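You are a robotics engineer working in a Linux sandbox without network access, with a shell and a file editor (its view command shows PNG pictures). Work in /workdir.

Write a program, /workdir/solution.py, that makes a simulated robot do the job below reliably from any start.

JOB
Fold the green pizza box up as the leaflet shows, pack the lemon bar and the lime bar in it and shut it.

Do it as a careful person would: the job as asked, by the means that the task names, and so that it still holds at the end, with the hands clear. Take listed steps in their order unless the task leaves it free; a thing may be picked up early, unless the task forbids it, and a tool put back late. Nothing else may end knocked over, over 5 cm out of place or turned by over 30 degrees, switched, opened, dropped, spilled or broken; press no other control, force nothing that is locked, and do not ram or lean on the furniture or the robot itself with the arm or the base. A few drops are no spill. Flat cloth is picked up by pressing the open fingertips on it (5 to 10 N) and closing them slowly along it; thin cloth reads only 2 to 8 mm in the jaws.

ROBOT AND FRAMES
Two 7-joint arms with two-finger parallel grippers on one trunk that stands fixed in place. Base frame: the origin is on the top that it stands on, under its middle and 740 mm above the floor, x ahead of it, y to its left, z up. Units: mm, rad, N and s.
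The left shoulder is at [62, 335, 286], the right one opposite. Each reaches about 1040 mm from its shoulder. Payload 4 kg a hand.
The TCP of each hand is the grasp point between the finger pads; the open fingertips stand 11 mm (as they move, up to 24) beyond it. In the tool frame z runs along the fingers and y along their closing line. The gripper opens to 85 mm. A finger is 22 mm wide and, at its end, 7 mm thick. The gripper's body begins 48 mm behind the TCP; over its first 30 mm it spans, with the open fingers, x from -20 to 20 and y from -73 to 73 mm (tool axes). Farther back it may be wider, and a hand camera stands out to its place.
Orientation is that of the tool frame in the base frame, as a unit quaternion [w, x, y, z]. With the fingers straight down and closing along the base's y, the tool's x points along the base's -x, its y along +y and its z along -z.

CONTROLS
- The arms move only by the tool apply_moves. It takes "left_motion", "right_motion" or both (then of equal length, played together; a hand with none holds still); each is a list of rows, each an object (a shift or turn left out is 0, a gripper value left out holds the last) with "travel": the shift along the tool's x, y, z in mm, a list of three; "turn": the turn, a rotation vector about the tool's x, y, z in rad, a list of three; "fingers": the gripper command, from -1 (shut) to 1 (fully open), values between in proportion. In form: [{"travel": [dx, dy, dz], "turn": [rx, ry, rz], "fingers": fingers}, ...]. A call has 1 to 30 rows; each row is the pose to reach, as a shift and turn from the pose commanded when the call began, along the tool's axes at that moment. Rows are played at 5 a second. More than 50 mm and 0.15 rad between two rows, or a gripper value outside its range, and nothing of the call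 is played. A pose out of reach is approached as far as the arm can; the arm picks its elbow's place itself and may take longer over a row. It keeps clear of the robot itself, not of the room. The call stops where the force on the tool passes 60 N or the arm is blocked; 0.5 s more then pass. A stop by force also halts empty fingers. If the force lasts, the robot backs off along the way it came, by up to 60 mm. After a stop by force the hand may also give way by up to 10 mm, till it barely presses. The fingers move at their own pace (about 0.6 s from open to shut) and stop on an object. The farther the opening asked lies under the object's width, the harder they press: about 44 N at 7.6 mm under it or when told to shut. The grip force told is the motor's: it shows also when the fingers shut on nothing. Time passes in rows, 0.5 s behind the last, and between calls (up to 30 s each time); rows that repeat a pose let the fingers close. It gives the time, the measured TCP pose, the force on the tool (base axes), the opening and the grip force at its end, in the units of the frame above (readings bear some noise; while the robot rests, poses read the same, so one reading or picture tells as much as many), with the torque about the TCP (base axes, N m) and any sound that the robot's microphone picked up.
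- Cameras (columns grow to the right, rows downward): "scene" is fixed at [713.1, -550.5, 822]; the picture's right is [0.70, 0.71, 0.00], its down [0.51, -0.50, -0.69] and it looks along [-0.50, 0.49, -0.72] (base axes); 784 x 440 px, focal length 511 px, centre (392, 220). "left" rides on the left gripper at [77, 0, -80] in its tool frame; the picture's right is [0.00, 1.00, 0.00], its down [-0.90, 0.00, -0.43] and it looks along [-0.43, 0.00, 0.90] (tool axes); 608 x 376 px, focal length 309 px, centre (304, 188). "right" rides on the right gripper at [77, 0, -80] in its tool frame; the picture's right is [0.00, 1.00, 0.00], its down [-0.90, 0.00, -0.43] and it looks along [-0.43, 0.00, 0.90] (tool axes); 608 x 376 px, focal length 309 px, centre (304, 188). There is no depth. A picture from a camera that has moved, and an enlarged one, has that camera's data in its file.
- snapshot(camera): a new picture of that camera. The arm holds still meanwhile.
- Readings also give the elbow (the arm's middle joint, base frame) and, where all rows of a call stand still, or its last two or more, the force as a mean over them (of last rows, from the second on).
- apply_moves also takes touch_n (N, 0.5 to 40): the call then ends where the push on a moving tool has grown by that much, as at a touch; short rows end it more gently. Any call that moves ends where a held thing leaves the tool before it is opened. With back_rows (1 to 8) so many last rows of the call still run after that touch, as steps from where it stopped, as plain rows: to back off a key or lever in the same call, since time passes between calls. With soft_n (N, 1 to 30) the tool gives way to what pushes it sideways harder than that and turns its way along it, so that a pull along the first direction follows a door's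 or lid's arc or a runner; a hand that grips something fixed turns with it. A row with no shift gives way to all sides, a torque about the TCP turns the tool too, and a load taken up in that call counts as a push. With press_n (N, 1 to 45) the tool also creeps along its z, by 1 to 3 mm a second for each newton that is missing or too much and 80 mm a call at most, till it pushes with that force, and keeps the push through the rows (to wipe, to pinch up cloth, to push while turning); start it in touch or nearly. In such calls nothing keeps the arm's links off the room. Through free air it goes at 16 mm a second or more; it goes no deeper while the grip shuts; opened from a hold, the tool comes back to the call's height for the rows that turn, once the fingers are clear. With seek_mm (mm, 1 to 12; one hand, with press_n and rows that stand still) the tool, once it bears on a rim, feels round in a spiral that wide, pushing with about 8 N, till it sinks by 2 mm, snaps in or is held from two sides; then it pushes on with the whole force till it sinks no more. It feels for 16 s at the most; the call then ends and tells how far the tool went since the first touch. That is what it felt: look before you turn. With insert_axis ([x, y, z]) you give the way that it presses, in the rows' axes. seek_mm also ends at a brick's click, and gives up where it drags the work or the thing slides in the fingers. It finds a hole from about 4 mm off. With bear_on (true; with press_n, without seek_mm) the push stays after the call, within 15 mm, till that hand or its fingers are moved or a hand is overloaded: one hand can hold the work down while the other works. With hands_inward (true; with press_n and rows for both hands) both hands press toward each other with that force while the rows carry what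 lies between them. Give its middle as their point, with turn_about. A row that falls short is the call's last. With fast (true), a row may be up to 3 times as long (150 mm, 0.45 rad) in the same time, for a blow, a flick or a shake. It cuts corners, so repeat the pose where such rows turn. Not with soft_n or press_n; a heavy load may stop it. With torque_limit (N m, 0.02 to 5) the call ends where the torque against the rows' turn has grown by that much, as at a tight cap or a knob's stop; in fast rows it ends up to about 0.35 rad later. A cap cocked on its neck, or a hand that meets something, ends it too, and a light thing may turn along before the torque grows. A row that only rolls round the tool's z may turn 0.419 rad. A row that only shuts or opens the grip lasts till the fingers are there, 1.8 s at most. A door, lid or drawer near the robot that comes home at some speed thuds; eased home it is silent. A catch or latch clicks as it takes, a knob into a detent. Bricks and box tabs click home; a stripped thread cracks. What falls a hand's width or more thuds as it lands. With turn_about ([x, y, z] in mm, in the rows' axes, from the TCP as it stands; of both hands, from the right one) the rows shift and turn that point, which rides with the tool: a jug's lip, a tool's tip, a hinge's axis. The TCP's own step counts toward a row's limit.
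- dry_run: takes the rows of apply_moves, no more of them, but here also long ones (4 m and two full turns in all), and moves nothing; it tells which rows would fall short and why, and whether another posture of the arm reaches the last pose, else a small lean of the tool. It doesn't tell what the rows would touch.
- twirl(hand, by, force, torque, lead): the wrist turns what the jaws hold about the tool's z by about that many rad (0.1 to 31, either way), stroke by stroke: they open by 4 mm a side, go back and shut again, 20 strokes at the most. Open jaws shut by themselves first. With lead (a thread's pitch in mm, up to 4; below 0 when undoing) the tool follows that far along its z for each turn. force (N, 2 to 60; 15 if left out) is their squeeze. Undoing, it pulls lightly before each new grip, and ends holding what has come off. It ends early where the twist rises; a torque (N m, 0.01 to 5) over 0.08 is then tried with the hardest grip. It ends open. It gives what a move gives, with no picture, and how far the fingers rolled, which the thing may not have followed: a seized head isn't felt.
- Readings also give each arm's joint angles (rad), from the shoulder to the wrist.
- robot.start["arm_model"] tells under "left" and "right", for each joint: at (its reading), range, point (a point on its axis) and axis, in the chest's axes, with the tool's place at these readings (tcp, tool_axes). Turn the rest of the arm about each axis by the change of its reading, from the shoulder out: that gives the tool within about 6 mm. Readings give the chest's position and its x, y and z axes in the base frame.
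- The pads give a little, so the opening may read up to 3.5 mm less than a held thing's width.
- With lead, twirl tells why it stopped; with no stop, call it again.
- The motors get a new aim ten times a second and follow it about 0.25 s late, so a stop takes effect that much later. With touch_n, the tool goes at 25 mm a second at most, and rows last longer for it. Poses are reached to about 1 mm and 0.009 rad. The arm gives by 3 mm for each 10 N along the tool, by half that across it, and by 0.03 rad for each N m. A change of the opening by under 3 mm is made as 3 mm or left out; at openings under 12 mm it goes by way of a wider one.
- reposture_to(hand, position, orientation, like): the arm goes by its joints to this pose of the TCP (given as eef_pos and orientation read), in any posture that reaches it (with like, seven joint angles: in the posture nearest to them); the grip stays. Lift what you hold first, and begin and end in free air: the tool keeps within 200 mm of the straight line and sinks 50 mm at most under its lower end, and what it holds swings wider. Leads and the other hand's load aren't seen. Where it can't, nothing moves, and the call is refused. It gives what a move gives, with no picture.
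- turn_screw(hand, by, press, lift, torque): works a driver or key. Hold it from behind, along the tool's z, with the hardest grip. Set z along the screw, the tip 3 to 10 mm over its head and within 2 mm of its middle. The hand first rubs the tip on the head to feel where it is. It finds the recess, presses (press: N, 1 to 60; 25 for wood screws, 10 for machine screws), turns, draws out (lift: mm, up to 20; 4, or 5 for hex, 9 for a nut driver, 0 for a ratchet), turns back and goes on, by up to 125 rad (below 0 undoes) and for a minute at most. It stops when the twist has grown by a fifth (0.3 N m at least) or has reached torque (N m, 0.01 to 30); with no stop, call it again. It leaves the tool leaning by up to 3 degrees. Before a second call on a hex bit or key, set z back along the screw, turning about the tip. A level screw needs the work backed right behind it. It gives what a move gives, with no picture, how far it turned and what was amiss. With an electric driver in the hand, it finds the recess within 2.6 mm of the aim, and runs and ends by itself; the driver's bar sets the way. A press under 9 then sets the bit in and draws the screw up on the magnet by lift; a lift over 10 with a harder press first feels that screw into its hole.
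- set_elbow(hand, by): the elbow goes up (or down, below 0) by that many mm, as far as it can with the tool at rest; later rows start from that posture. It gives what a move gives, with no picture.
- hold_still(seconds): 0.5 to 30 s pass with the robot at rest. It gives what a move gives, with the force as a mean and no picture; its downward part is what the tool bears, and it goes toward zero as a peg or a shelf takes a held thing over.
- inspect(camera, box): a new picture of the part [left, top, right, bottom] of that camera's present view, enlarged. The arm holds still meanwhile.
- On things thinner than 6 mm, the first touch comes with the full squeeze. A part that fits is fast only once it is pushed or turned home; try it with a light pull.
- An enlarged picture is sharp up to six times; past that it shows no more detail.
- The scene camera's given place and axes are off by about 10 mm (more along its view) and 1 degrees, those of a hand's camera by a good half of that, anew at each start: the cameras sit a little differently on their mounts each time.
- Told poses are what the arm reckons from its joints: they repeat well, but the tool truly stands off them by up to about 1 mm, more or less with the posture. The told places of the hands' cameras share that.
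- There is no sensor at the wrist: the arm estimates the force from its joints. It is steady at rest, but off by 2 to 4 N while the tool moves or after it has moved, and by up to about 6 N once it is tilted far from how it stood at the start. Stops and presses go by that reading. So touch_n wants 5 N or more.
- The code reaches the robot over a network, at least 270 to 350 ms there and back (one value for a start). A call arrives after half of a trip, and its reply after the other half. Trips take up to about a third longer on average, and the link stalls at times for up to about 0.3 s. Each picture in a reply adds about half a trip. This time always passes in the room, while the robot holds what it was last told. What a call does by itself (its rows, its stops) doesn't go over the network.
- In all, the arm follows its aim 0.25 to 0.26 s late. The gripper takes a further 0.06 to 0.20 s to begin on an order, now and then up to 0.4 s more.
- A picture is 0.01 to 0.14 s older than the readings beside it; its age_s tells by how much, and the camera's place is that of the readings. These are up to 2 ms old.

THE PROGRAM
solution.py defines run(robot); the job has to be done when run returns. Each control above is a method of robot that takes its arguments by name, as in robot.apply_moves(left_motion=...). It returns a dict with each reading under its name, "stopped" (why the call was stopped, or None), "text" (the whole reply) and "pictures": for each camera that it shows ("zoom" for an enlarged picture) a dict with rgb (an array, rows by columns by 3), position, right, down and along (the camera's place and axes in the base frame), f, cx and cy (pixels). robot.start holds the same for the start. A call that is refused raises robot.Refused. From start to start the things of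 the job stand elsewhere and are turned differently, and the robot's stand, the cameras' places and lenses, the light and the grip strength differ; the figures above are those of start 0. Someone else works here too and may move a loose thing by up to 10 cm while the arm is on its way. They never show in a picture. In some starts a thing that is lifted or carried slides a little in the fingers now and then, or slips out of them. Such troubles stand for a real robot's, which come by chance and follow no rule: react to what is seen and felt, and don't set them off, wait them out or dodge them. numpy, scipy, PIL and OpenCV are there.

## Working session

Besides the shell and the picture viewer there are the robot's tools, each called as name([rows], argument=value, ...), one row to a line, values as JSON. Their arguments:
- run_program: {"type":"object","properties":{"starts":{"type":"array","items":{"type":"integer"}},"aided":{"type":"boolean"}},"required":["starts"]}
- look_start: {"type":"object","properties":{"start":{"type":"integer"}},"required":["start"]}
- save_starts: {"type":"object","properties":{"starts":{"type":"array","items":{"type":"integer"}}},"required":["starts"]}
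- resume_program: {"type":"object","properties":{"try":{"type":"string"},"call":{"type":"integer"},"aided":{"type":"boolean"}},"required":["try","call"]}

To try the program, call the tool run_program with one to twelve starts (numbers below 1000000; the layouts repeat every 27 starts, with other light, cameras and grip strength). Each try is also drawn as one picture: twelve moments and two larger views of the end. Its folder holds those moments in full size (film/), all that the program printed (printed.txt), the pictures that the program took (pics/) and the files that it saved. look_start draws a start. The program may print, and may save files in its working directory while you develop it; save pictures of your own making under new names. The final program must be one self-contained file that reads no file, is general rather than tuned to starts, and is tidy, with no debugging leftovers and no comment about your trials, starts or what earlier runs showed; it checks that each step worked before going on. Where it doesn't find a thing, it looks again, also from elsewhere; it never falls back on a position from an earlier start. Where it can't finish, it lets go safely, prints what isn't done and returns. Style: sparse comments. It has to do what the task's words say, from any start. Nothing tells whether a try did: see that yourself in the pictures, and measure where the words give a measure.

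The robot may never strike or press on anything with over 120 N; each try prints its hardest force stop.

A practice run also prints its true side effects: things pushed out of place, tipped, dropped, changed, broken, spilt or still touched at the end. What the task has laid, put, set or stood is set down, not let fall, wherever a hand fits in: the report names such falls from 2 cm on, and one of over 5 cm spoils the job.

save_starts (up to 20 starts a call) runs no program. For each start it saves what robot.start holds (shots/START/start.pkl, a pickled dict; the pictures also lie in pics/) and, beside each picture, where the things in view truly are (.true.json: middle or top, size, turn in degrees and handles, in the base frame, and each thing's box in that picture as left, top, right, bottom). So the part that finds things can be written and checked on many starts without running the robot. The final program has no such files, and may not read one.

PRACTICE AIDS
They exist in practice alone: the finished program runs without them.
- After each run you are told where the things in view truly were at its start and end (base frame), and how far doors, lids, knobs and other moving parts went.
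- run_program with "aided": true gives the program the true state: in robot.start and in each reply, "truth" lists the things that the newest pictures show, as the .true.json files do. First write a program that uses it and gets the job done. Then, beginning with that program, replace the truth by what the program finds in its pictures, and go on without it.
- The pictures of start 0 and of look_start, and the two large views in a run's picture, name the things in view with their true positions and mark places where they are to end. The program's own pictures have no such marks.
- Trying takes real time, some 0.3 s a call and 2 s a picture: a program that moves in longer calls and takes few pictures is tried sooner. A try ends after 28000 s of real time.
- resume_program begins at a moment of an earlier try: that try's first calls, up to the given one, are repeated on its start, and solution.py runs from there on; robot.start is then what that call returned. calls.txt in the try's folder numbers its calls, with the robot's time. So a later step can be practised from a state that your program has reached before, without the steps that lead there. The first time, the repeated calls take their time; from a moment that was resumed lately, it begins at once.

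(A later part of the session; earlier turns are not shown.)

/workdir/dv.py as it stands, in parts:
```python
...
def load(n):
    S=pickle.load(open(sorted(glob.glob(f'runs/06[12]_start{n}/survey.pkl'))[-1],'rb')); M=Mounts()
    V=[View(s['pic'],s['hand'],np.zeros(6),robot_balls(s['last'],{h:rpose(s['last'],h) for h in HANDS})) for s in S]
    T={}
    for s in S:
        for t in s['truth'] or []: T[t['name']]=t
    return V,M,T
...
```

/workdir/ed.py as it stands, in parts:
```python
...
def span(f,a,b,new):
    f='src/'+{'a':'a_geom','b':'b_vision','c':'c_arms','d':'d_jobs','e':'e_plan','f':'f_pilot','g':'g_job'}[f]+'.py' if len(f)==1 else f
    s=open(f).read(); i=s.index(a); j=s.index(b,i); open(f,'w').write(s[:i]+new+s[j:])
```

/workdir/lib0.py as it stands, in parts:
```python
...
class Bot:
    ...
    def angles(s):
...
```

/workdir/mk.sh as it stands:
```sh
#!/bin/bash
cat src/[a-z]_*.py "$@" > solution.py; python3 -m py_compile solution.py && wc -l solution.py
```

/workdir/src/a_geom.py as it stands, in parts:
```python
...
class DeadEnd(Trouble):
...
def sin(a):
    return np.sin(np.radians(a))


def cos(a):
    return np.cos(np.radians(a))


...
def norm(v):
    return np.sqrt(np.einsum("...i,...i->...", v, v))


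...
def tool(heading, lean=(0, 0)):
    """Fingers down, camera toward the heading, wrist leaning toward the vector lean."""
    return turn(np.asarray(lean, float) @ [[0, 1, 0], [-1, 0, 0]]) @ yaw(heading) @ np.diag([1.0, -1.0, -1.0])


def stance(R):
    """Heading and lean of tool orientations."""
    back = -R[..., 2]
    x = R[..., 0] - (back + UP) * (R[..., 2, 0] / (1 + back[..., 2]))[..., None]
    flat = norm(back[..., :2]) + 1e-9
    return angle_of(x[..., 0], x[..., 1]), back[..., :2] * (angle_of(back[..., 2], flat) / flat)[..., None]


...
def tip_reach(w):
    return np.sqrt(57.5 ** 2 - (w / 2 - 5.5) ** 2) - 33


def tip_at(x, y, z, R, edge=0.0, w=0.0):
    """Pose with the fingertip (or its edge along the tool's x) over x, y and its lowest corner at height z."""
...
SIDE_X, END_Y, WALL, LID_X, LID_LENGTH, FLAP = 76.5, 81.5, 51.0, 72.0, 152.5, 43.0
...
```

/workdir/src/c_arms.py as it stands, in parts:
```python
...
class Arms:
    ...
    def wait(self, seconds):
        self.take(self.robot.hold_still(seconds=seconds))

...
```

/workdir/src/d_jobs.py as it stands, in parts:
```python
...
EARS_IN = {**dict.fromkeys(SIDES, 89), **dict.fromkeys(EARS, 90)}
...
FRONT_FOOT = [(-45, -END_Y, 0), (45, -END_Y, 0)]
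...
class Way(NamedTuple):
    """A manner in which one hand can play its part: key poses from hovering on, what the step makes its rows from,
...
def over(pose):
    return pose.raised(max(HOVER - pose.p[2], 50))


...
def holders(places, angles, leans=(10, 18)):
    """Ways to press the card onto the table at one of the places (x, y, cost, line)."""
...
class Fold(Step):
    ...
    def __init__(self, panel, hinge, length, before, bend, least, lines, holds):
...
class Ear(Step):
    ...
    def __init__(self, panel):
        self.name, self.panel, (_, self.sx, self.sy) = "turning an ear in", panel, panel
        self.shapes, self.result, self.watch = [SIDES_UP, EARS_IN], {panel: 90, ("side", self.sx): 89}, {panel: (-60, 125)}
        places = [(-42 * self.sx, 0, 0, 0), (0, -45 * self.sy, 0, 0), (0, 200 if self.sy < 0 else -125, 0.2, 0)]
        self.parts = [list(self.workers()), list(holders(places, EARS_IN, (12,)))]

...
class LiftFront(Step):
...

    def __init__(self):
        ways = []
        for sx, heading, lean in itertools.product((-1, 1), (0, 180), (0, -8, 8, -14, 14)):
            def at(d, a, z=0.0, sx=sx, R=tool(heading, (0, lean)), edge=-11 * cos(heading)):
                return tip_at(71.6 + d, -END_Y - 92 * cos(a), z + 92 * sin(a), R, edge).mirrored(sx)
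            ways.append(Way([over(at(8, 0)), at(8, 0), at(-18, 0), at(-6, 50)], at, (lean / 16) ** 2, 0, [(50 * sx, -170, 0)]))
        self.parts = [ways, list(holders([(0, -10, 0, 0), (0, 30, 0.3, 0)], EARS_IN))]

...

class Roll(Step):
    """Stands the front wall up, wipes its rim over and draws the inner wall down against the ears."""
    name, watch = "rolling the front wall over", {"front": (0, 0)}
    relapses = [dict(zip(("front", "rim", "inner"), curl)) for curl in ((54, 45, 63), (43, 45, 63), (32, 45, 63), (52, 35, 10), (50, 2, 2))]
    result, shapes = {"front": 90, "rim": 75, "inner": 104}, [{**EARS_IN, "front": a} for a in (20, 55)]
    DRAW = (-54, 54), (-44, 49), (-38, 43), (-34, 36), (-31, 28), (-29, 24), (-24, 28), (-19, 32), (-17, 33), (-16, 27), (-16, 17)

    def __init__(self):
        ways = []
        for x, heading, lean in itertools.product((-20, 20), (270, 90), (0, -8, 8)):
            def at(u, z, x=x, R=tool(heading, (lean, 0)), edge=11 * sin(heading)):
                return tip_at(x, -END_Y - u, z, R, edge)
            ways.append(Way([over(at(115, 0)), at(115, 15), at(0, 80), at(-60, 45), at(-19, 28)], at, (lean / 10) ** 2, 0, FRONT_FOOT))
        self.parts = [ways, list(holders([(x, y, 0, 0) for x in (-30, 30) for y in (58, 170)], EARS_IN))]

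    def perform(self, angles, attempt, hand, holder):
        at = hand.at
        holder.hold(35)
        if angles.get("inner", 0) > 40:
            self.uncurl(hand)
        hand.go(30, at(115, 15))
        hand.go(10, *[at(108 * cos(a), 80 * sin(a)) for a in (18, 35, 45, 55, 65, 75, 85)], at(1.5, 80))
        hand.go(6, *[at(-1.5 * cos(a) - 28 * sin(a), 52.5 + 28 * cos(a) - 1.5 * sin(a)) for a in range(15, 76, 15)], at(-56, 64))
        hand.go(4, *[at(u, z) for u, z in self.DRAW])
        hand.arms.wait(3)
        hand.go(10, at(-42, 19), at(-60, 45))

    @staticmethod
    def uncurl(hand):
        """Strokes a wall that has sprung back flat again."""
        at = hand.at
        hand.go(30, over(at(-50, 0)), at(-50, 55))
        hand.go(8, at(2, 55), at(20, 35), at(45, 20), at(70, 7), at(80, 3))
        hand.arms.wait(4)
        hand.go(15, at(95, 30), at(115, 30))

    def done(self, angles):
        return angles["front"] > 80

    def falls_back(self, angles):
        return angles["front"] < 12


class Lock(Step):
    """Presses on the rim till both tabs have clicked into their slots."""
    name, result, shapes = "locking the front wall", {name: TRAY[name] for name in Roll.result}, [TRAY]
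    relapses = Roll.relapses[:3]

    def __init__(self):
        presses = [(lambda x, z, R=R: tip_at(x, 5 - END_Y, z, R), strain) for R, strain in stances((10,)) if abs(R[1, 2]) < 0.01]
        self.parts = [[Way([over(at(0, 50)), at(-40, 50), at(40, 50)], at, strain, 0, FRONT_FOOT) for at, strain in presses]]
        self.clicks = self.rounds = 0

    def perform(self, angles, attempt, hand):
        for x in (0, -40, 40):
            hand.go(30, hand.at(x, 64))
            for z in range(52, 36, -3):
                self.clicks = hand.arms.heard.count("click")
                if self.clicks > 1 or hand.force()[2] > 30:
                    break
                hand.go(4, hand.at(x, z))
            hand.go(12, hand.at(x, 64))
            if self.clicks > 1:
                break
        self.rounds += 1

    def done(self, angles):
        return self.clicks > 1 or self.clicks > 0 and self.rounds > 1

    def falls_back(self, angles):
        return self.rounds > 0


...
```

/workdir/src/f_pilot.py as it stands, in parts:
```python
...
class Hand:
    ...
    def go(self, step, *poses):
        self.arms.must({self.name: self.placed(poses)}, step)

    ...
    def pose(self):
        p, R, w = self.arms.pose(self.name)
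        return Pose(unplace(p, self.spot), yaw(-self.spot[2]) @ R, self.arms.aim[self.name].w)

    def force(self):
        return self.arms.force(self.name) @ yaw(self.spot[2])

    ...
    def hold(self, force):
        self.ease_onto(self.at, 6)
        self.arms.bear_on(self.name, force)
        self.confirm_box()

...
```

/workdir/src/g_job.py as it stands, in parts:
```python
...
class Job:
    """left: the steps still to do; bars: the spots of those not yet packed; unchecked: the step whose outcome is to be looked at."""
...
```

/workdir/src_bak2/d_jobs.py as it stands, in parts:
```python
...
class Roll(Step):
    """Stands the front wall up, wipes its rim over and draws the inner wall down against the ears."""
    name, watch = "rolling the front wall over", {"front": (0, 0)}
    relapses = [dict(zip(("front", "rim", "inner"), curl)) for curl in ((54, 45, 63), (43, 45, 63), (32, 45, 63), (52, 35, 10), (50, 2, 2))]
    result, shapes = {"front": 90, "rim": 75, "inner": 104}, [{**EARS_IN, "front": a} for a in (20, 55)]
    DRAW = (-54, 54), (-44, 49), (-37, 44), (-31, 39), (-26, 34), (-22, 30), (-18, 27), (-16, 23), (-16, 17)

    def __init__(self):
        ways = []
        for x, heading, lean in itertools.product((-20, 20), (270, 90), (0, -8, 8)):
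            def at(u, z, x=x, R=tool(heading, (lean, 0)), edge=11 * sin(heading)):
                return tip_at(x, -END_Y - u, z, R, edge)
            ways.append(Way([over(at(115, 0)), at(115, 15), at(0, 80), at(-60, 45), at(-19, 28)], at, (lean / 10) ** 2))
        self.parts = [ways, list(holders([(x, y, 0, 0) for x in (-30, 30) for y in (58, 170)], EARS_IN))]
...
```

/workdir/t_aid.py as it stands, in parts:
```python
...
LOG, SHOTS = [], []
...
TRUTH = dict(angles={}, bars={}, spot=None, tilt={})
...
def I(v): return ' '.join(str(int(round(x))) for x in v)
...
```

```bash
cd /workdir && cat roll.py && cat rs.py && cat t_aid.py | head -80
```

```text
import sys,re,glob
for f in sorted(sum([glob.glob(f'runs/{a}/log.txt') for a in sys.argv[1:]],[])):
    L=open(f).read().split('\n'); A={}; on=False; out=[]
    for l in L:
        if 'T:' in l: A.update({k:int(v) for k,v in re.findall(r'(\S+)=(-?\d+)',l.split('T:')[1])})
        if l.startswith('DO Roll'): on=True; out=[re.search(r'try\d',l)[0]+' '+re.search(r'(left|right):\((\S+).*?h(\S+) l\((\S+)',l).expand(r'\1 x\2 h\3 l\4')+' s%d/%d e%d/%d'%tuple(A.get(k,0) for k in('s-','s+','e--','e+-'))]; h=out[0].split()[1][0]
        elif on and l.startswith('  SEE'): out.append(re.search(r'err\(\[(.*?)\]',l)[1])
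        elif on and (m:=re.search(r'\|'+h+r'\*(1[0-9]|2[0-9]) p\(\S+ \S+ (\d+)\).*?F\((.*?)\)',l)) and int(m[2])<110 or on and 'hold_' in l:
            F=re.search(r'\|'+h+r'.*?F\((.*?)\)',l)[1].split(); F=[int(x) for x in F]
            out.append(f"[{A.get('front')} {A.get('rim')} {A.get('inner')} F{(F[0]**2+F[1]**2)**.5:.0f}/{F[2]}]")
        elif on and l.startswith('SEE Roll'):
            on=False
            if out[0].startswith('try0'): print(f[5:-8],' '.join(out),'->',A.get('front'),A.get('rim'),A.get('inner'))
# rs.py RUN:CALL:STAGE[:snippet] ... : patch that restores the job's state for resume_program
import sys,pickle,base64,zlib
ALL={}
for arg in sys.argv[1:]:
    run,call,stage,*snip=arg.split(':',3); call=int(call)
    S=[s for s in pickle.load(open(f'runs/{run}/shots.pkl','rb')) if s['call']<=call][-1]
    st={k:S[k] for k in ('mounts','trust','spot','angles','bars')}; st['room']=pickle.load(open(f'runs/{run}/room.pkl','rb')); st['stage']=stage; st['snip']=''.join(snip)
    t=float([l for l in open(f'runs/{run}/calls.txt') if l.split()[0]==str(call)][0].split()[1]); ALL[t]=st
    print(run,t,S['call'],S['spot'].round(),{k:round(v) for k,v in S['angles'].items() if isinstance(k,str)})
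open('t_res.py','w').write(f'''
import base64, zlib
ALL = pickle.loads(zlib.decompress(base64.b64decode({base64.b64encode(zlib.compress(pickle.dumps(ALL)))!r})))
def survey(self):
    ST = ALL[min(ALL, key=lambda t: abs(t - self.arms.last['time']))]; pickle.dump(ST['room'], open('room.pkl', 'wb'))
    self.room = Room.__new__(Room); self.room.build(ST['room']['height']); self.room.table = ST['room']['table']
    self.mounts.errors, self.mounts.trust, self.spot, self.angles, self.bars = (ST[k] for k in ('mounts', 'trust', 'spot', 'angles', 'bars'))
    steps = list(itertools.chain(*self.order)); k = [type(s).__name__ + (short(s.panel) if hasattr(s, 'panel') else '') for s in steps].index(ST['stage'])
    self.left = frozenset(steps[k:]); step = steps[k]
    for h in HANDS: self.arms.aim[h] = self.arms.aim[h].opened(0 if self.arms.width(h) < 3 else round(self.arms.width(h)))
    self.plan, self.pilot = Plan(self.room, self.spot, self.order), Pilot(self.arms, self.room)
    self.unchecked = Step(); self.plan.reckon(self.bars.values()); self.note_things()
    exec(ST['snip'])
Job.survey = survey
''')


# ---- dev patch: logs, saved views, truth
import pickle, time, traceback
OVERRIDE = False
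LOG, SHOTS = [], []
NAMES = {'left side': ('side', -1), 'right side': ('side', 1), 'back wall': 'back', 'front wall': 'front', 'wall top': 'rim', 'inner wall': 'inner', 'lid': 'lid', 'lid flap': 'flap',
         'left lid wing': ('wing', -1), 'right lid wing': ('wing', 1), 'left back ear': ('ear', -1, 1), 'right back ear': ('ear', 1, 1), 'left front ear': ('ear', -1, -1), 'right front ear': ('ear', 1, -1)}
TRUTH = dict(angles={}, bars={}, spot=None, tilt={})
def short(k): return k if isinstance(k, str) else k[0][0] + ''.join('-+'[v > 0] for v in k[1:])
def label(st): return type(st).__name__ + (' ' + short(st.panel) if hasattr(st, 'panel') else '')
def I(v): return ' '.join(str(int(round(x))) for x in v)
def absorb(r):
    old = dict(TRUTH['angles']), TRUTH['spot'], dict(TRUTH['bars']); o = []
    for t in r.get('truth') or []:
        n = t['name']
        if n == 'green pizza box': TRUTH['spot'] = np.r_[t['centre'][:2], wrap(t['yaw'] - 90) + 90]; TRUTH['tilt']['box'] = t.get('tilt')
        elif n[16:] in NAMES and 'now' in t: TRUTH['angles'][NAMES[n[16:]]] = t['now']
        elif n.endswith(' bar') and n[:-4] in BARS: TRUTH['bars'][n[:-4]] = np.r_[t['centre'][:2], wrap(t['yaw'] - 90, 180)]; TRUTH['tilt'][n] = (t.get('tilt'), t['centre'][2])
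    o += [f'{short(k)}={v:.0f}' for k, v in TRUTH['angles'].items() if abs(v - old[0].get(k, 0)) > 0.9]
    if TRUTH['spot'] is not None and (old[1] is None or moved(old[1], TRUTH['spot']) > 0.9): o.append(f"box({I(TRUTH['spot'])})")
    o += [f"{k}({I(v)}){TRUTH['tilt'][k + ' bar']}" for k, v in TRUTH['bars'].items() if k not in old[2] or moved(old[2][k], v) > 1.5]
    return ' '.join(o)
class Spy:
    def __init__(s, robot): s.r, s.start, s.Refused, s.n = robot, robot.start, robot.Refused, 0; absorb(robot.start)
    def __getattr__(s, name):
        def call(**k):
            r = getattr(s.r, name)(**k); s.n += 1; t = absorb(r)
            if name == 'dry_run': LOG.append('  #dry ' + r['text'][:300].replace('\n', ' ')); return r
            o = f"  #{s.n} {r.get('time', 0):.0f}s {name[:5]}"
            if name != 'snapshot':
                for h in HANDS:
                    m = k.get(h + '_motion')
                    o += f" |{h[0]}" + (f"*{len(m)} p({I(r[h + '_eef_pos'])}) w{r[h + '_gripper_width']:.0f}/{r[h + '_gripper_force']:.0f}" if m else '') + f" F({I(r[h + '_contact_force'])})"
                o += ' ' + ' '.join(l[:150] for l in r['text'].split('\n') if l and not l.startswith(('time', 'left_', 'right_', 'chest', 'pictures', 'left joints', 'right joints', 'stops so')))
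            if name != 'snapshot' or t: LOG.append(o + (' T: ' + t if t else ''))
            return r
        return call
def spy_on(cls, name, f):
    g = getattr(cls, name)
    def h(self, *a, **k):
        LOG.append(f(self, *a, **k)); flush(); return g(self, *a, **k)
    setattr(cls, name, h)
def flush():
    open('log.txt', 'w').write('\n'.join(LOG) + '\n'); pickle.dump(SHOTS, open('shots.pkl', 'wb'))
def wayinfo(w):
    q = w.poses[1]; hd, ln = stance(q.R); return f'({I(q.p)}) h{hd:.0f} l({I(ln)})'
spy_on(Job, 'do', lambda s, st, roles: f"DO {label(st)} try{s.tries[st]} box({I(s.spot)}) " + ' '.join(f'{h}:{wayinfo(w)}' for h, w in roles.items()))
spy_on(Job, 'drag', lambda s, h, w, sp: f'DRAG {h} {wayinfo(w)} ({I(sp[0])})->({I(sp[-1])}) n{len(sp)}')
spy_on(Job, 'carry', lambda s, n, h, i, k, g, f: f'CARRY {n} {h} {i}/{k} ({I(s.bars[n])})->({I(g())})')
spy_on(Job, 'recover', lambda s, t: f'TROUBLE {t} @' + '<'.join(f.name for f in traceback.extract_tb(t.__traceback__)[::-1][:5]))
spy_on(Job, 'stand_back', lambda s, p, e: f'STANDBACK {e} {s.sought}')
_shoot = Job.shoot
def shoot(self, hands=HANDS):
    V = _shoot(self, hands)
    SHOTS.append(dict(call=self.arms.robot.n, last={k: v for k, v in self.arms.last.items() if k not in ('pictures', 'truth')}, told=[(v.told, v.f, v.centre) for v in V],
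                      mounts=self.mounts.errors.copy(), trust=self.mounts.trust.copy(), spot=self.spot, angles=dict(self.angles), bars=dict(self.bars), by=traceback.extract_stack()[-2].name,
                      step=getattr(self, 'watching', None), truth=pickle.loads(pickle.dumps(TRUTH))))
    return V
Job.shoot = shoot
_make_out = Job.make_out
def make_out(self, views):
    ok = _make_out(self, views)
    if ok: pickle.dump(dict(height=self.room.height, table=self.room.table, spot=self.spot, bars=self.bars), open('room.pkl', 'wb')); LOG.append(f'ROOM box({I(self.spot)}) ' + ' '.join(f'{k}({I(v)})' for k, v in self.bars.items()) + f' table({I(self.room.table.ravel())})')
    return ok
Job.make_out = make_out
_fit, FITS = fit_box, []
def fit_box(*a, **k):
    f = _fit(*a, **k); FITS.append(f); del FITS[:-1]; return f
_study = study
def study(*a):
    f = _study(*a); LOG.append(f'  ~ ({I(f.spot)}) sh{f.share:.2f} d{f.doubt:.1f} ' + ' '.join(f'{short(k)}={f.angles[k]:.0f}±{f.blur[k]:.0f}' for k in a[-1])); return f
_confirm = Job.confirm_box
def confirm(self):
    try: _confirm(self)
    finally: f = FITS[-1]; LOG.append(f'  ~ confirm {np.round(f.spot - self.spot, 1)} sh{f.share:.2f} d{f.doubt:.1f}')
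Job.confirm_box = confirm
_look = Job.look
def look(self, step=Step()):
    self.watching = label(step) if type(step) is not Step else None
```

```bash
cd /workdir && cat src/c_arms.py && sed -n 165,233p src/f_pilot.py
```

```text
# ---------------------------------------------------------------- moving the arms

def evened(rows):
    n = max(map(len, rows.values()))
    return {h: r + r[-1:] * (n - len(r)) for h, r in rows.items()}


class Arms:
    def __init__(self, robot):
        self.robot, self.last = robot, robot.start
        self.aim = {h: self.pose(h) for h in HANDS}
        self.heard = ""

    def pose(self, hand):
        w, x, y, z = self.last[hand + "_orientation"]
        return Pose(np.array(self.last[hand + "_eef_pos"], float), Rotation.from_quat([x, y, z, w]).as_matrix(), min(85, self.width(hand)))

    def width(self, hand):
        return self.last[hand + "_gripper_width"]

    def force(self, hand):
        return np.array(self.last[hand + "_contact_force"], float)

    def settle(self, hands):
        for h in hands:
            self.aim[h] = self.pose(h).opened(self.aim[h].w)

    def take(self, reply):
        self.last = reply
        self.heard += " ".join(line for line in reply["text"].split("\n") if line.startswith("heard"))

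    def motion(self, rows):
        def row(a, b):
            return {"travel": ((b.p - a.p) @ a.R).tolist(), "turn": np.radians(turn_of(a.R.T @ b.R)).tolist(),
                    "fingers": float(np.clip(b.w / 42.5 - 1, -1, 1))}
        return {h + "_motion": [row(self.aim[h], q) for q in r[:30]] for h, r in rows.items()}

    def rehearse(self, rows):
        if "short by" in self.robot.dry_run(**self.motion(evened(rows)))["text"]:
            raise Trouble("a pose would be out of reach")

    def play(self, rows, carrying=False, **options):
        """Plays rows of poses; gives why it stopped early, or None."""
        rows = evened(rows)
        left = max(map(len, rows.values()))
        for _ in range(left // 30 + 12):
            self.take(self.robot.apply_moves(**self.motion(rows), **options))
            why = self.last["stopped"]
            row = re.search(r"row (\d+)", why or "")
            done = int(row.group(1)) if row else min(30, left)
            for h, r in rows.items():
                self.aim[h] = r[done - 1]
            if "out of reach" in self.last["text"]:
                self.settle(rows)
                raise Trouble("a pose was out of reach")
            lead = dict.fromkeys(rows, [])
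            if why:
                self.settle(HANDS)
                if "held thing" not in why or carrying:
                    return why
                lead = evened({h: between([self.aim[h], r[done - 1]], 30) for h, r in rows.items()})
            rows = {h: lead[h] + r[done:] for h, r in rows.items()}
            left = max(map(len, rows.values()))
            if not left:
                return None
        return "stopped too often"

    def must(self, ways, step=30, carrying=False):
        """Straight lines through each hand's poses, at step mm a row."""
        why = self.play({h: between([self.aim[h], *way], step) for h, way in ways.items()}, carrying)
        if why:
            raise Trouble(why)

    def rise(self, hands, height):
        if hands:
            self.must({h: [self.aim[h].raised(max(height - self.aim[h].p[2], 20))] for h in hands}, 35)
            self.settle(hands)

    def grip(self, hand, w):
        self.play({hand: [self.aim[hand].opened(w)] * 3})

    def squeeze(self, hand, width):
        """Closes on something soft just enough to lift it, since a deeper stroke dents it; tells whether it is held."""
        for depth, enough in (4.5, 1.1), (5.5, 0.7):
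            self.grip(hand, width + 3)
            self.grip(hand, width - depth)
            if self.holds(hand, enough):
                return True
        return False

    def holds(self, hand, force=0.45):
        readings = []
        for _ in range(3):
            self.wait(0.5)
            readings.append(self.last[hand + "_gripper_force"])
        return np.mean(readings) > force

    def bear_on(self, hand, force):
        down = (-UP @ self.aim[hand].R).tolist()
        self.play({hand: [self.aim[hand]] * 5}, press_n=force, bear_on=True, insert_axis=down)
        self.settle([hand])

    def wait(self, seconds):
        self.take(self.robot.hold_still(seconds=seconds))

    def reposture(self, hand, pose):
        x, y, z, w = Rotation.from_matrix(pose.R).as_quat().tolist()
        self.take(self.robot.reposture_to(hand=hand, position=pose.p.tolist(), orientation=[w, x, y, z],
                                          like=joints_for(hand, pose).tolist()))
        self.aim[hand] = pose.opened(self.aim[hand].w)
        if self.last["stopped"]:
            self.settle(HANDS)
            raise Trouble(self.last["stopped"])

    def twisted(self, hand):
        stray = wrap(np.degrees(self.last[hand + "_joint angles"] - joints_for(hand, self.aim[hand])))
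        return abs(stray[2]) > 62 or abs(stray[4]) > 100

    def mend_elbow(self, hand):
        if norm(arm_shape(hand, *self.aim[hand][:2])[0] - self.last[hand + "_elbow"]) > 110:
            self.take(self.robot.set_elbow(hand=hand, by=300))
            self.settle([hand])
            if legs and legs[0][0] not in batch and self.apart(dict([*batch.items(), legs[0]])):
                batch.update([legs.pop(0)])
            self.arms.must(batch, 48, carrying=bool(self.load))
        for hand in goals:
            self.arms.settle([hand])
            if hand not in self.load:
                self.arms.mend_elbow(hand)

    @staticmethod
    def apart(rows):
        left, right = (bodies(h, evened(rows)[h]) for h in HANDS)
        gaps = ball_gap(*left[:2], *right[:2])
        return gaps.min() > min(30, gaps[0] - 3, gaps[-1] - 3)


class Hand:
    """One hand in its part of a step; it takes and gives poses in the box's frame."""

    def __init__(self, arms, name, way, spot, confirm_box):
        self.arms, self.name, self.at, self.spot, self.confirm_box = arms, name, way.at, spot, confirm_box

    def placed(self, poses):
        return [q.placed(self.spot) for q in poses]

    def go(self, step, *poses):
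        self.arms.must({self.name: self.placed(poses)}, step)

    def together(self, other, step, poses, other_poses):
        self.arms.must({self.name: self.placed(poses), other.name: self.placed(other_poses)}, step)

    def touch(self, force, step, *poses):
        """Whether the hand met that force on its way."""
        return self.arms.play({self.name: between([self.arms.aim[self.name], *self.placed(poses)], step)}, touch_n=force) is not None

    def pose(self):
        p, R, w = self.arms.pose(self.name)
        return Pose(unplace(p, self.spot), yaw(-self.spot[2]) @ R, self.arms.aim[self.name].w)

    def force(self):
        return self.arms.force(self.name) @ yaw(self.spot[2])

    def ease_onto(self, pose, depth):
        rows = between([self.arms.aim[self.name], *self.placed([pose.raised(7)])], 28)
        self.arms.must({self.name: rows + between(self.placed([pose.raised(7), pose.raised(-depth)]), 6)}, 30)

    def hold(self, force):
        self.ease_onto(self.at, 6)
        self.arms.bear_on(self.name, force)
        self.confirm_box()

    def feel_table(self, at):
        """The height to ask for so that the fingertip just clears the table, felt on the card."""
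        self.ease_onto(at(CARD), 4.5)
        return self.pose().p[2] - at(CARD - 0.4).p[2] + 0.2

    def push(self, at, force):
        """How deep to aim for that force."""
        idle, outward, depth = self.force(), at(0).p - at(1).p, 7.0
        for _ in range(4):
            self.go(6, at(depth))
            lack = force - (self.force() - idle) @ outward
            depth += np.clip(lack / 1.5, 0, 6)
            if lack < 3:
                break
        return depth

    def pinch(self):
        self.go(25, self.at)
        self.arms.grip(self.name, 1)
```

```bash
cd /workdir && python3 - <<'E'
from ed import *
span('d','    DRAW = ','\n\n    def __init__(self):\n        ways = []\n        for x, heading, lean in itertools.product((-20, 20), (270, 90)','    DRAW = (-54, 54), (-44, 49), (-37, 44), (-31, 39), (-26, 34), (-22, 30), (-18, 27), (-16, 23), (-16, 17)')
E
grep -n "DRAW" src/d_jobs.py; cat ed.py; ./mk.sh; python3 roll.py '07*' '08*' | cut -c1-230
```

```text
187:    DRAW = (-54, 54), (-44, 49), (-37, 44), (-31, 39), (-26, 34), (-22, 30), (-18, 27), (-16, 23), (-16, 17)
205:        hand.go(4, *[at(u, z) for u, z in self.DRAW])
def sub(f,a,b,n=1):
    f='src/'+{'a':'a_geom','b':'b_vision','c':'c_arms','d':'d_jobs','e':'e_plan','f':'f_pilot','g':'g_job'}[f]+'.py' if len(f)==1 else f
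    s=open(f).read(); assert s.count(a)>=1,(f,a); assert n==0 or s.count(a)==1,('many',f,a); open(f,'w').write(s.replace(a,b))
def span(f,a,b,new):
    f='src/'+{'a':'a_geom','b':'b_vision','c':'c_arms','d':'d_jobs','e':'e_plan','f':'f_pilot','g':'g_job'}[f]+'.py' if len(f)==1 else f
    s=open(f).read(); i=s.index(a); j=s.index(b,i); open(f,'w').write(s[:i]+new+s[j:])
1997 solution.py
074_start23 try0 right x-20 h90 l0 s0/0 e0/0 -0.6  1.   0.1 [91 None None F3/1] -> 52 None None
075_start23 try0 right x-20 h90 l0 s0/0 e0/0 -0.5  1.   0.1 [49 None None F1/-1] [33 52 69 F10/5] [32 52 69 F8/5] -> 44 47 62
076_start23 try0 right x-20 h90 l0 s0/0 e0/0 -0.8  1.   0.  [1 -6 6 F2/2] [1 -6 6 F2/1] [53 34 49 F2/0] [24 20 36 F2/1] [21 20 36 F1/1] [21 20 36 F1/1] -> 21 20 36
077_start12 try0 left x-20 h90 l0 s92/90 e91/92 -1.2  1.3  0.2 [86 6 5 F2/1] [90 68 10 F1/2] [90 72 108 F19/10] [90 77 104 F18/10] -> 90 77 102
077_start13 try0 left x-20 h90 l0 s90/91 e90/90 -0.7 -0.3 -0.4 [87 6 5 F3/1] [90 70 9 F2/3] [90 76 105 F17/10] [90 79 101 F16/9] -> 90 79 100
077_start17 try0 right x-20 h90 l0 s90/90 e92/89 -0.8 -0.2 -0.1 [86 6 5 F1/2] [90 70 10 F0/4] [90 75 105 F16/11] [90 78 102 F16/10] -> 90 78 100
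077_start2 try0 left x20 h-90 l0 s92/92 e88/89  0.2  0.6 -0.3 [86 6 5 F1/2] [90 69 10 F2/4] [90 69 109 F25/16] [90 77 104 F23/12] -> 90 77 102
077_start22 try0 left x-20 h-90 l0 s90/90 e91/91  0.1 -1.2 -0.1 [88 6 5 F3/1] [90 72 9 F1/1] [89 72 99 F21/16] [89 72 100 F20/15] -> 51 47 58
077_start23 try0 right x-20 h90 l0 s91/92 e90/89 -1.3  0.6 -0.5 [87 6 5 F2/0] [90 70 10 F3/1] [90 79 102 F15/9] [90 80 100 F15/9] -> 90 80 99
077_start25 try0 left x-20 h90 l0 s90/90 e90/90  0.7 -0.2  0.1 [86 6 5 F2/0] [90 70 9 F1/3] [90 77 103 F21/9] [90 80 100 F19/9] -> 90 80 99
077_start26 try0 left x-23 h90 l-8 s90/92 e88/90  0.2  0.3 -0.  [87 6 5 F2/-1] [90 70 9 F1/2] [90 78 102 F20/10] [90 80 100 F19/10] -> 90 80 99
077_start7 try0 left x-23 h90 l-8 s90/89 e88/88 -0.7 -0.3  0.3 [87 6 5 F2/2] [90 70 9 F1/2] [90 83 97 F18/11] [90 83 97 F17/10] -> 90 83 97
082_start22 try0 left x-20 h-90 l0 s0/0 e0/0  0.2 -1.2 -0.  [88 6 5 F3/0] [90 71 9 F4/0] [90 70 104 F14/11] [90 70 104 F14/10] -> 51 46 61
085_start57 try0 left x-23 h-90 l-8 s90/91 e90/92  0.8  1.5 -0.1 [85 6 5 F2/1] [90 69 10 F3/3] [90 70 107 F18/12] [90 70 107 F18/12] -> 51 46 63
085_start59 try0 left x20 h-90 l0 s89/91 e88/88  0.4 -0.2 -0.2 [86 6 5 F1/1] [90 69 10 F2/2] [89 72 102 F28/21] [89 72 103 F28/20] -> 51 46 60
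085_start61 try0 left x-23 h90 l-8 s90/88 e90/87  0.1 -0.4 -0.2 [86 6 5 F2/2] [90 69 10 F4/1] [89 72 100 F15/13] [89 72 100 F14/13] -> 51 46 59
085_start66 try0 left x-20 h90 l0 s92/92 e90/90 -0.2  0.5 -0.  [86 6 5 F1/1] [90 70 10 F1/-1] [90 77 104 F16/10] [90 80 101 F16/9] -> 90 80 99
085_start70 try0 left x20 h-90 l0 s92/90 e90/90  0.  -1.  -0.5 [86 6 5 F3/0] [90 68 10 F3/1] [89 76 93 F27/24] [89 75 95 F27/23] -> 50 44 55
085_start71 try0 right x20 h-90 l0 s90/91 e86/89  0.2  0.4 -0.3 [86 6 5 F4/1] [90 70 9 F2/2] [90 70 109 F15/9] [90 74 106 F14/6] -> 90 76 103
085_start73 try0 right x-23 h90 l-8 s92/92 e91/91 -0.3  0.   0.2 [86 5 4 F2/0] [90 69 11 F4/1] [89 74 98 F21/18] [89 74 99 F20/18] -> 51 44 58
085_start76 try0 left x-20 h90 l0 s92/88 e90/89 -1.2  0.4  0.3 [86 6 5 F1/0] [90 70 10 F0/1] [89 86 78 F20/18] [89 86 79 F20/18] -> 50 49 45
085_start78 try0 left x23 h90 l8 s92/90 e89/88 -0.4  1.8 -0.  [86 5 4 F2/1] [90 69 10 F2/2] [90 69 107 F13/9] [90 69 107 F13/9] -> 51 47 63
```

```bash
cd /workdir && sed -n 80,120p t_aid.py; python3 - <<'E'
import pickle
R=pickle.load(open('/workdir/rooms.pkl','rb'))
for k in sorted(R): print(k, R[k]['spot'].round() if isinstance(R[k],dict) else type(R[k]), end='; ')
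E
grep -h "DO Roll try0" runs/085_*/log.txt runs/077_*/log.txt | cut -c1-120
```

```text
    self.watching = label(step) if type(step) is not Step else None
    _look(self, step)
    o = 'SEE ' + (label(step) + ' ' + ' '.join(f'{short(k)}={self.angles.get(k, 0):.0f}' for k in step.watch) if self.watching else '')
    if TRUTH['spot'] is not None:
        o += f" err({np.round(self.spot - TRUTH['spot'], 1)}) " + ' '.join(f'{short(k)}:{self.angles.get(k, 0) - v:+.0f}' for k, v in TRUTH['angles'].items() if abs(self.angles.get(k, 0) - v) > 6)
    LOG.append(o if self.watching else '  ' + o); self.watching = None
Job.look = look
_run = run
def run(robot):
    t = time.time()
    try: _run(Spy(robot))
    except Exception: LOG.append(traceback.format_exc()); print(traceback.format_exc(limit=-2)[-300:])
    finally: LOG.append(f'END real {time.time() - t:.0f}s'); flush()
0 <class 'tuple'>; 1 <class 'tuple'>; 2 <class 'tuple'>; 3 <class 'tuple'>; 4 <class 'tuple'>; 5 <class 'tuple'>; 6 <class 'tuple'>; 7 <class 'tuple'>; 8 <class 'tuple'>; 9 <class 'tuple'>; 10 <class 'tuple'>; 11 <class 'tuple'>; 12 <class 'tuple'>; 13 <class 'tuple'>; 14 <class 'tuple'>; 15 <class 'tuple'>; 16 <class 'tuple'>; 17 <class 'tuple'>; 18 <class 'tuple'>; 19 <class 'tuple'>; 20 <class 'tuple'>; 21 <class 'tuple'>; 22 <class 'tuple'>; 23 <class 'tuple'>; 24 <class 'tuple'>; 25 <class 'tuple'>; 26 <class 'tuple'>; DO Roll try0 box(225 3 180) left:(-23 -208 40) h-90 l(-8 0) right:(-34 170 28) h90 l(-10 0)
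DO Roll try0 box(151 -23 12) left:(20 -208 39) h-90 l(0 0) right:(-37 170 29) h-0 l(-18 0)
DO Roll try0 box(165 -88 181) left:(-23 -208 40) h90 l(-8 0) right:(35 53 29) h-45 l(13 -13)
DO Roll try0 box(261 -87 178) left:(-20 -208 39) h90 l(0 0) right:(-34 170 28) h90 l(-10 0)
DO Roll try0 box(152 -22 12) left:(20 -208 39) h-90 l(0 0) right:(-37 170 29) h-0 l(-18 0)
DO Roll try0 box(180 0 24) right:(20 -208 39) h-90 l(0 0) left:(-35 165 28) h135 l(-13 -13)
DO Roll try0 box(246 -64 48) right:(-23 -208 40) h90 l(-8 0) left:(30 170 27) h0 l(0 0)
DO Roll try0 box(260 -86 179) left:(-20 -208 39) h90 l(0 0) right:(-34 170 28) h90 l(-10 0)
DO Roll try0 box(224 -159 156) left:(23 -208 40) h90 l(8 0) right:(-35 53 29) h-135 l(-13 -13)
DO Roll try0 box(257 -44 179) left:(-20 -208 39) h90 l(0 0) right:(-34 170 28) h90 l(-10 0)
DO Roll try0 box(284 -21 180) left:(-20 -208 39) h90 l(0 0) right:(-30 170 27) h90 l(0 0)
DO Roll try0 box(211 242 1) right:(-20 -208 39) h90 l(0 0) left:(35 175 29) h45 l(13 13)
DO Roll try0 box(165 1 12) left:(20 -208 39) h-90 l(0 0) right:(-35 165 29) h45 l(-13 -13)
DO Roll try0 box(296 -62 164) left:(-20 -208 39) h-90 l(0 0) right:(-34 170 28) h90 l(-10 0)
DO Roll try0 box(258 85 2) right:(-20 -208 39) h90 l(0 0) left:(33 173 29) h-135 l(7 7)
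DO Roll try0 box(243 17 145) left:(-20 -208 39) h90 l(0 0) right:(33 167 28) h45 l(7 -7)
DO Roll try0 box(257 24 181) left:(-23 -208 40) h90 l(-8 0) right:(-30 170 27) h90 l(0 0)
DO Roll try0 box(163 -89 180) left:(-23 -208 40) h90 l(-8 0) right:(35 53 29) h-45 l(13 -13)
```

```bash
cd /workdir && python3 - <<'E'
from ed import *
span('d','class Roll(Step):','class Lock(Step):','''class Roll(Step):
    """Stands the front wall up, wipes its rim over and draws the inner wall down against the ears."""
    name, watch = "rolling the front wall over", {"front": (0, 0)}
    relapses = [dict(zip(("front", "rim", "inner"), curl)) for curl in ((51, 46, 60), (41, 46, 60), (30, 46, 60), (52, 35, 10), (50, 2, 2))]
    result, shapes = {"front": 90, "rim": 75, "inner": 104}, [{**EARS_IN, "front": a} for a in (20, 55)]
    TILT, RIM = 8, 71
    CATCH = (9, 85), (9, 58), (-1, 58), (-10, 57), (-19, 53), (-27, 47), (-33, 45)
    DRAW = (-22, 48), (-15, 44), (-9, 39), (-4, 34), (0, 30), (3, 27), (5, 23), (5, 17)

    def __init__(self):
        ways = []
        for x, heading, lean in itertools.product((-20, 20), (270, 90), (0, -8, 8)):
            def push(u, z, x=x, R=tool(heading, (lean, 0)), edge=11 * sin(heading)):
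                return tip_at(x, -END_Y - u, z, R, edge)

            def pull(u, z, x=x, heading=heading, lean=lean):
                return tip_at(x, -END_Y - u, z - 22 * sin(self.TILT), tool(heading, (lean, self.TILT)), -11 * sin(heading))
            poses = [over(push(115, 0)), push(115, 15), push(0, 80), pull(-38, 45), pull(3, 28)]
            ways.append(Way(poses, (push, pull), (lean / 10) ** 2, 0, FRONT_FOOT))
        self.parts = [ways, list(holders([(x, y, 0, 0) for x in (-30, 30) for y in (58, 170)], EARS_IN))]

    def perform(self, angles, attempt, hand, holder):
        push, pull = hand.at
        holder.hold(35)
        if angles.get("inner", 0) > 40:
            hand.go(30, over(pull(*self.CATCH[0])), pull(*self.CATCH[0]))
            hand.go(5, *[pull(u, z) for u, z in self.CATCH[1:]])
        else:
            hand.go(30, push(115, 15))
            hand.go(10, *[push(108 * cos(a), 80 * sin(a)) for a in (18, 35, 45, 55, 65, 75, 85)], push(1.5, 80))
            wipe = [(28, a) for a in np.linspace(15, self.RIM, 5)] + [(57, self.RIM + 2)]
            hand.go(6, *[push(-1.5 * cos(a) - r * sin(a), 52.5 + r * cos(a) - 1.5 * sin(a)) for r, a in wipe])
            hand.go(4, pull(-32, 55))
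        self.draw(hand, pull, attempt)
        hand.go(10, pull(-20, 22), pull(-38, 48))

    def draw(self, hand, pull, attempt):
        hand.go(4, *[pull(u, z) for u, z in self.DRAW])
        hand.arms.wait(3)

    def done(self, angles):
        return angles["front"] > 80

    def falls_back(self, angles):
        return angles["front"] < 12


''')
E
cat > exp.py <<'E'


# layout spot -> (tilt, rim, force a failure first)
import pickle as _p
VAR = %s
def draw(self, hand, pull, attempt):
    def note(tag):
        q = hand.pose(); ln = stance(q.R)[1]; e = q.p + q.R @ [-11 * np.sign(q.R[1, 0]), 0, tip_reach(0)]; A = TRUTH['angles']
        LOG.append(f"ROLL {tag} [{A.get('front', 0):.0f} {A.get('rim', 0):.0f} {A.get('inner', 0):.0f}] e({-END_Y - e[1]:.0f} {e[2]:.0f}) t{ln[1]:.0f} F({I(hand.force()[1:])})")
    note(f'try{attempt} T{self.TILT} R{self.RIM}')
    parts = [self.DRAW[:2], self.DRAW[2:4], self.DRAW[4:6], self.DRAW[6:]]
    if self.FAIL and not attempt: parts = [self.DRAW[:3]]
    for part in parts:
        hand.go(4, *[pull(u, z) for u, z in part]); note('')
    hand.arms.wait(3); note('w')
    if self.FAIL and not attempt: hand.go(10, pull(-38, 48))
Roll.draw = draw
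_survey = Job.survey
def survey(self):
    _survey(self)
    k = min(VAR, key=lambda s: norm(np.array(s) - self.spot))
    Roll.TILT, Roll.RIM, Roll.FAIL = VAR[k]
_adv = Job.advance
def advance(self):
    if not any(isinstance(s, Lock) for s in self.left): raise DeadEnd('enough')
    _adv(self)
Job.survey, Job.advance = survey, advance
E
python3 - <<'E'
import pickle,numpy as np
R=pickle.load(open('/workdir/rooms.pkl','rb'))
print([type(x) for x in R[0]])
E
cat st.sh; cat sm.py | head -30
```

```text
[<class 'numpy.ndarray'>, <class 'dict'>, <class 'numpy.ndarray'>, <class 'numpy.ndarray'>]
#!/bin/bash
# st.sh list1 list2 : stub on two cores
python3 stub.py $1 > o1.txt 2>&1 & python3 stub.py $2 > o2.txt 2>&1; wait; cat o1.txt o2.txt | grep -v '^The box\|^Not done' | cut -c1-${3:-520}
import sys,re
for f in ('o1.txt','o2.txt'):
  for l in open(f):
    l=l.strip()
    if l.startswith('Stopped'): print(l[:100])
    elif l[:1].isdigit(): print(l.split()[0], 'drags',l.count('drag'),'carry',l.count('carry'),' '.join(re.findall(r'!![^<|]{0,40}',l)[:2]), l.split('|')[-1])
```

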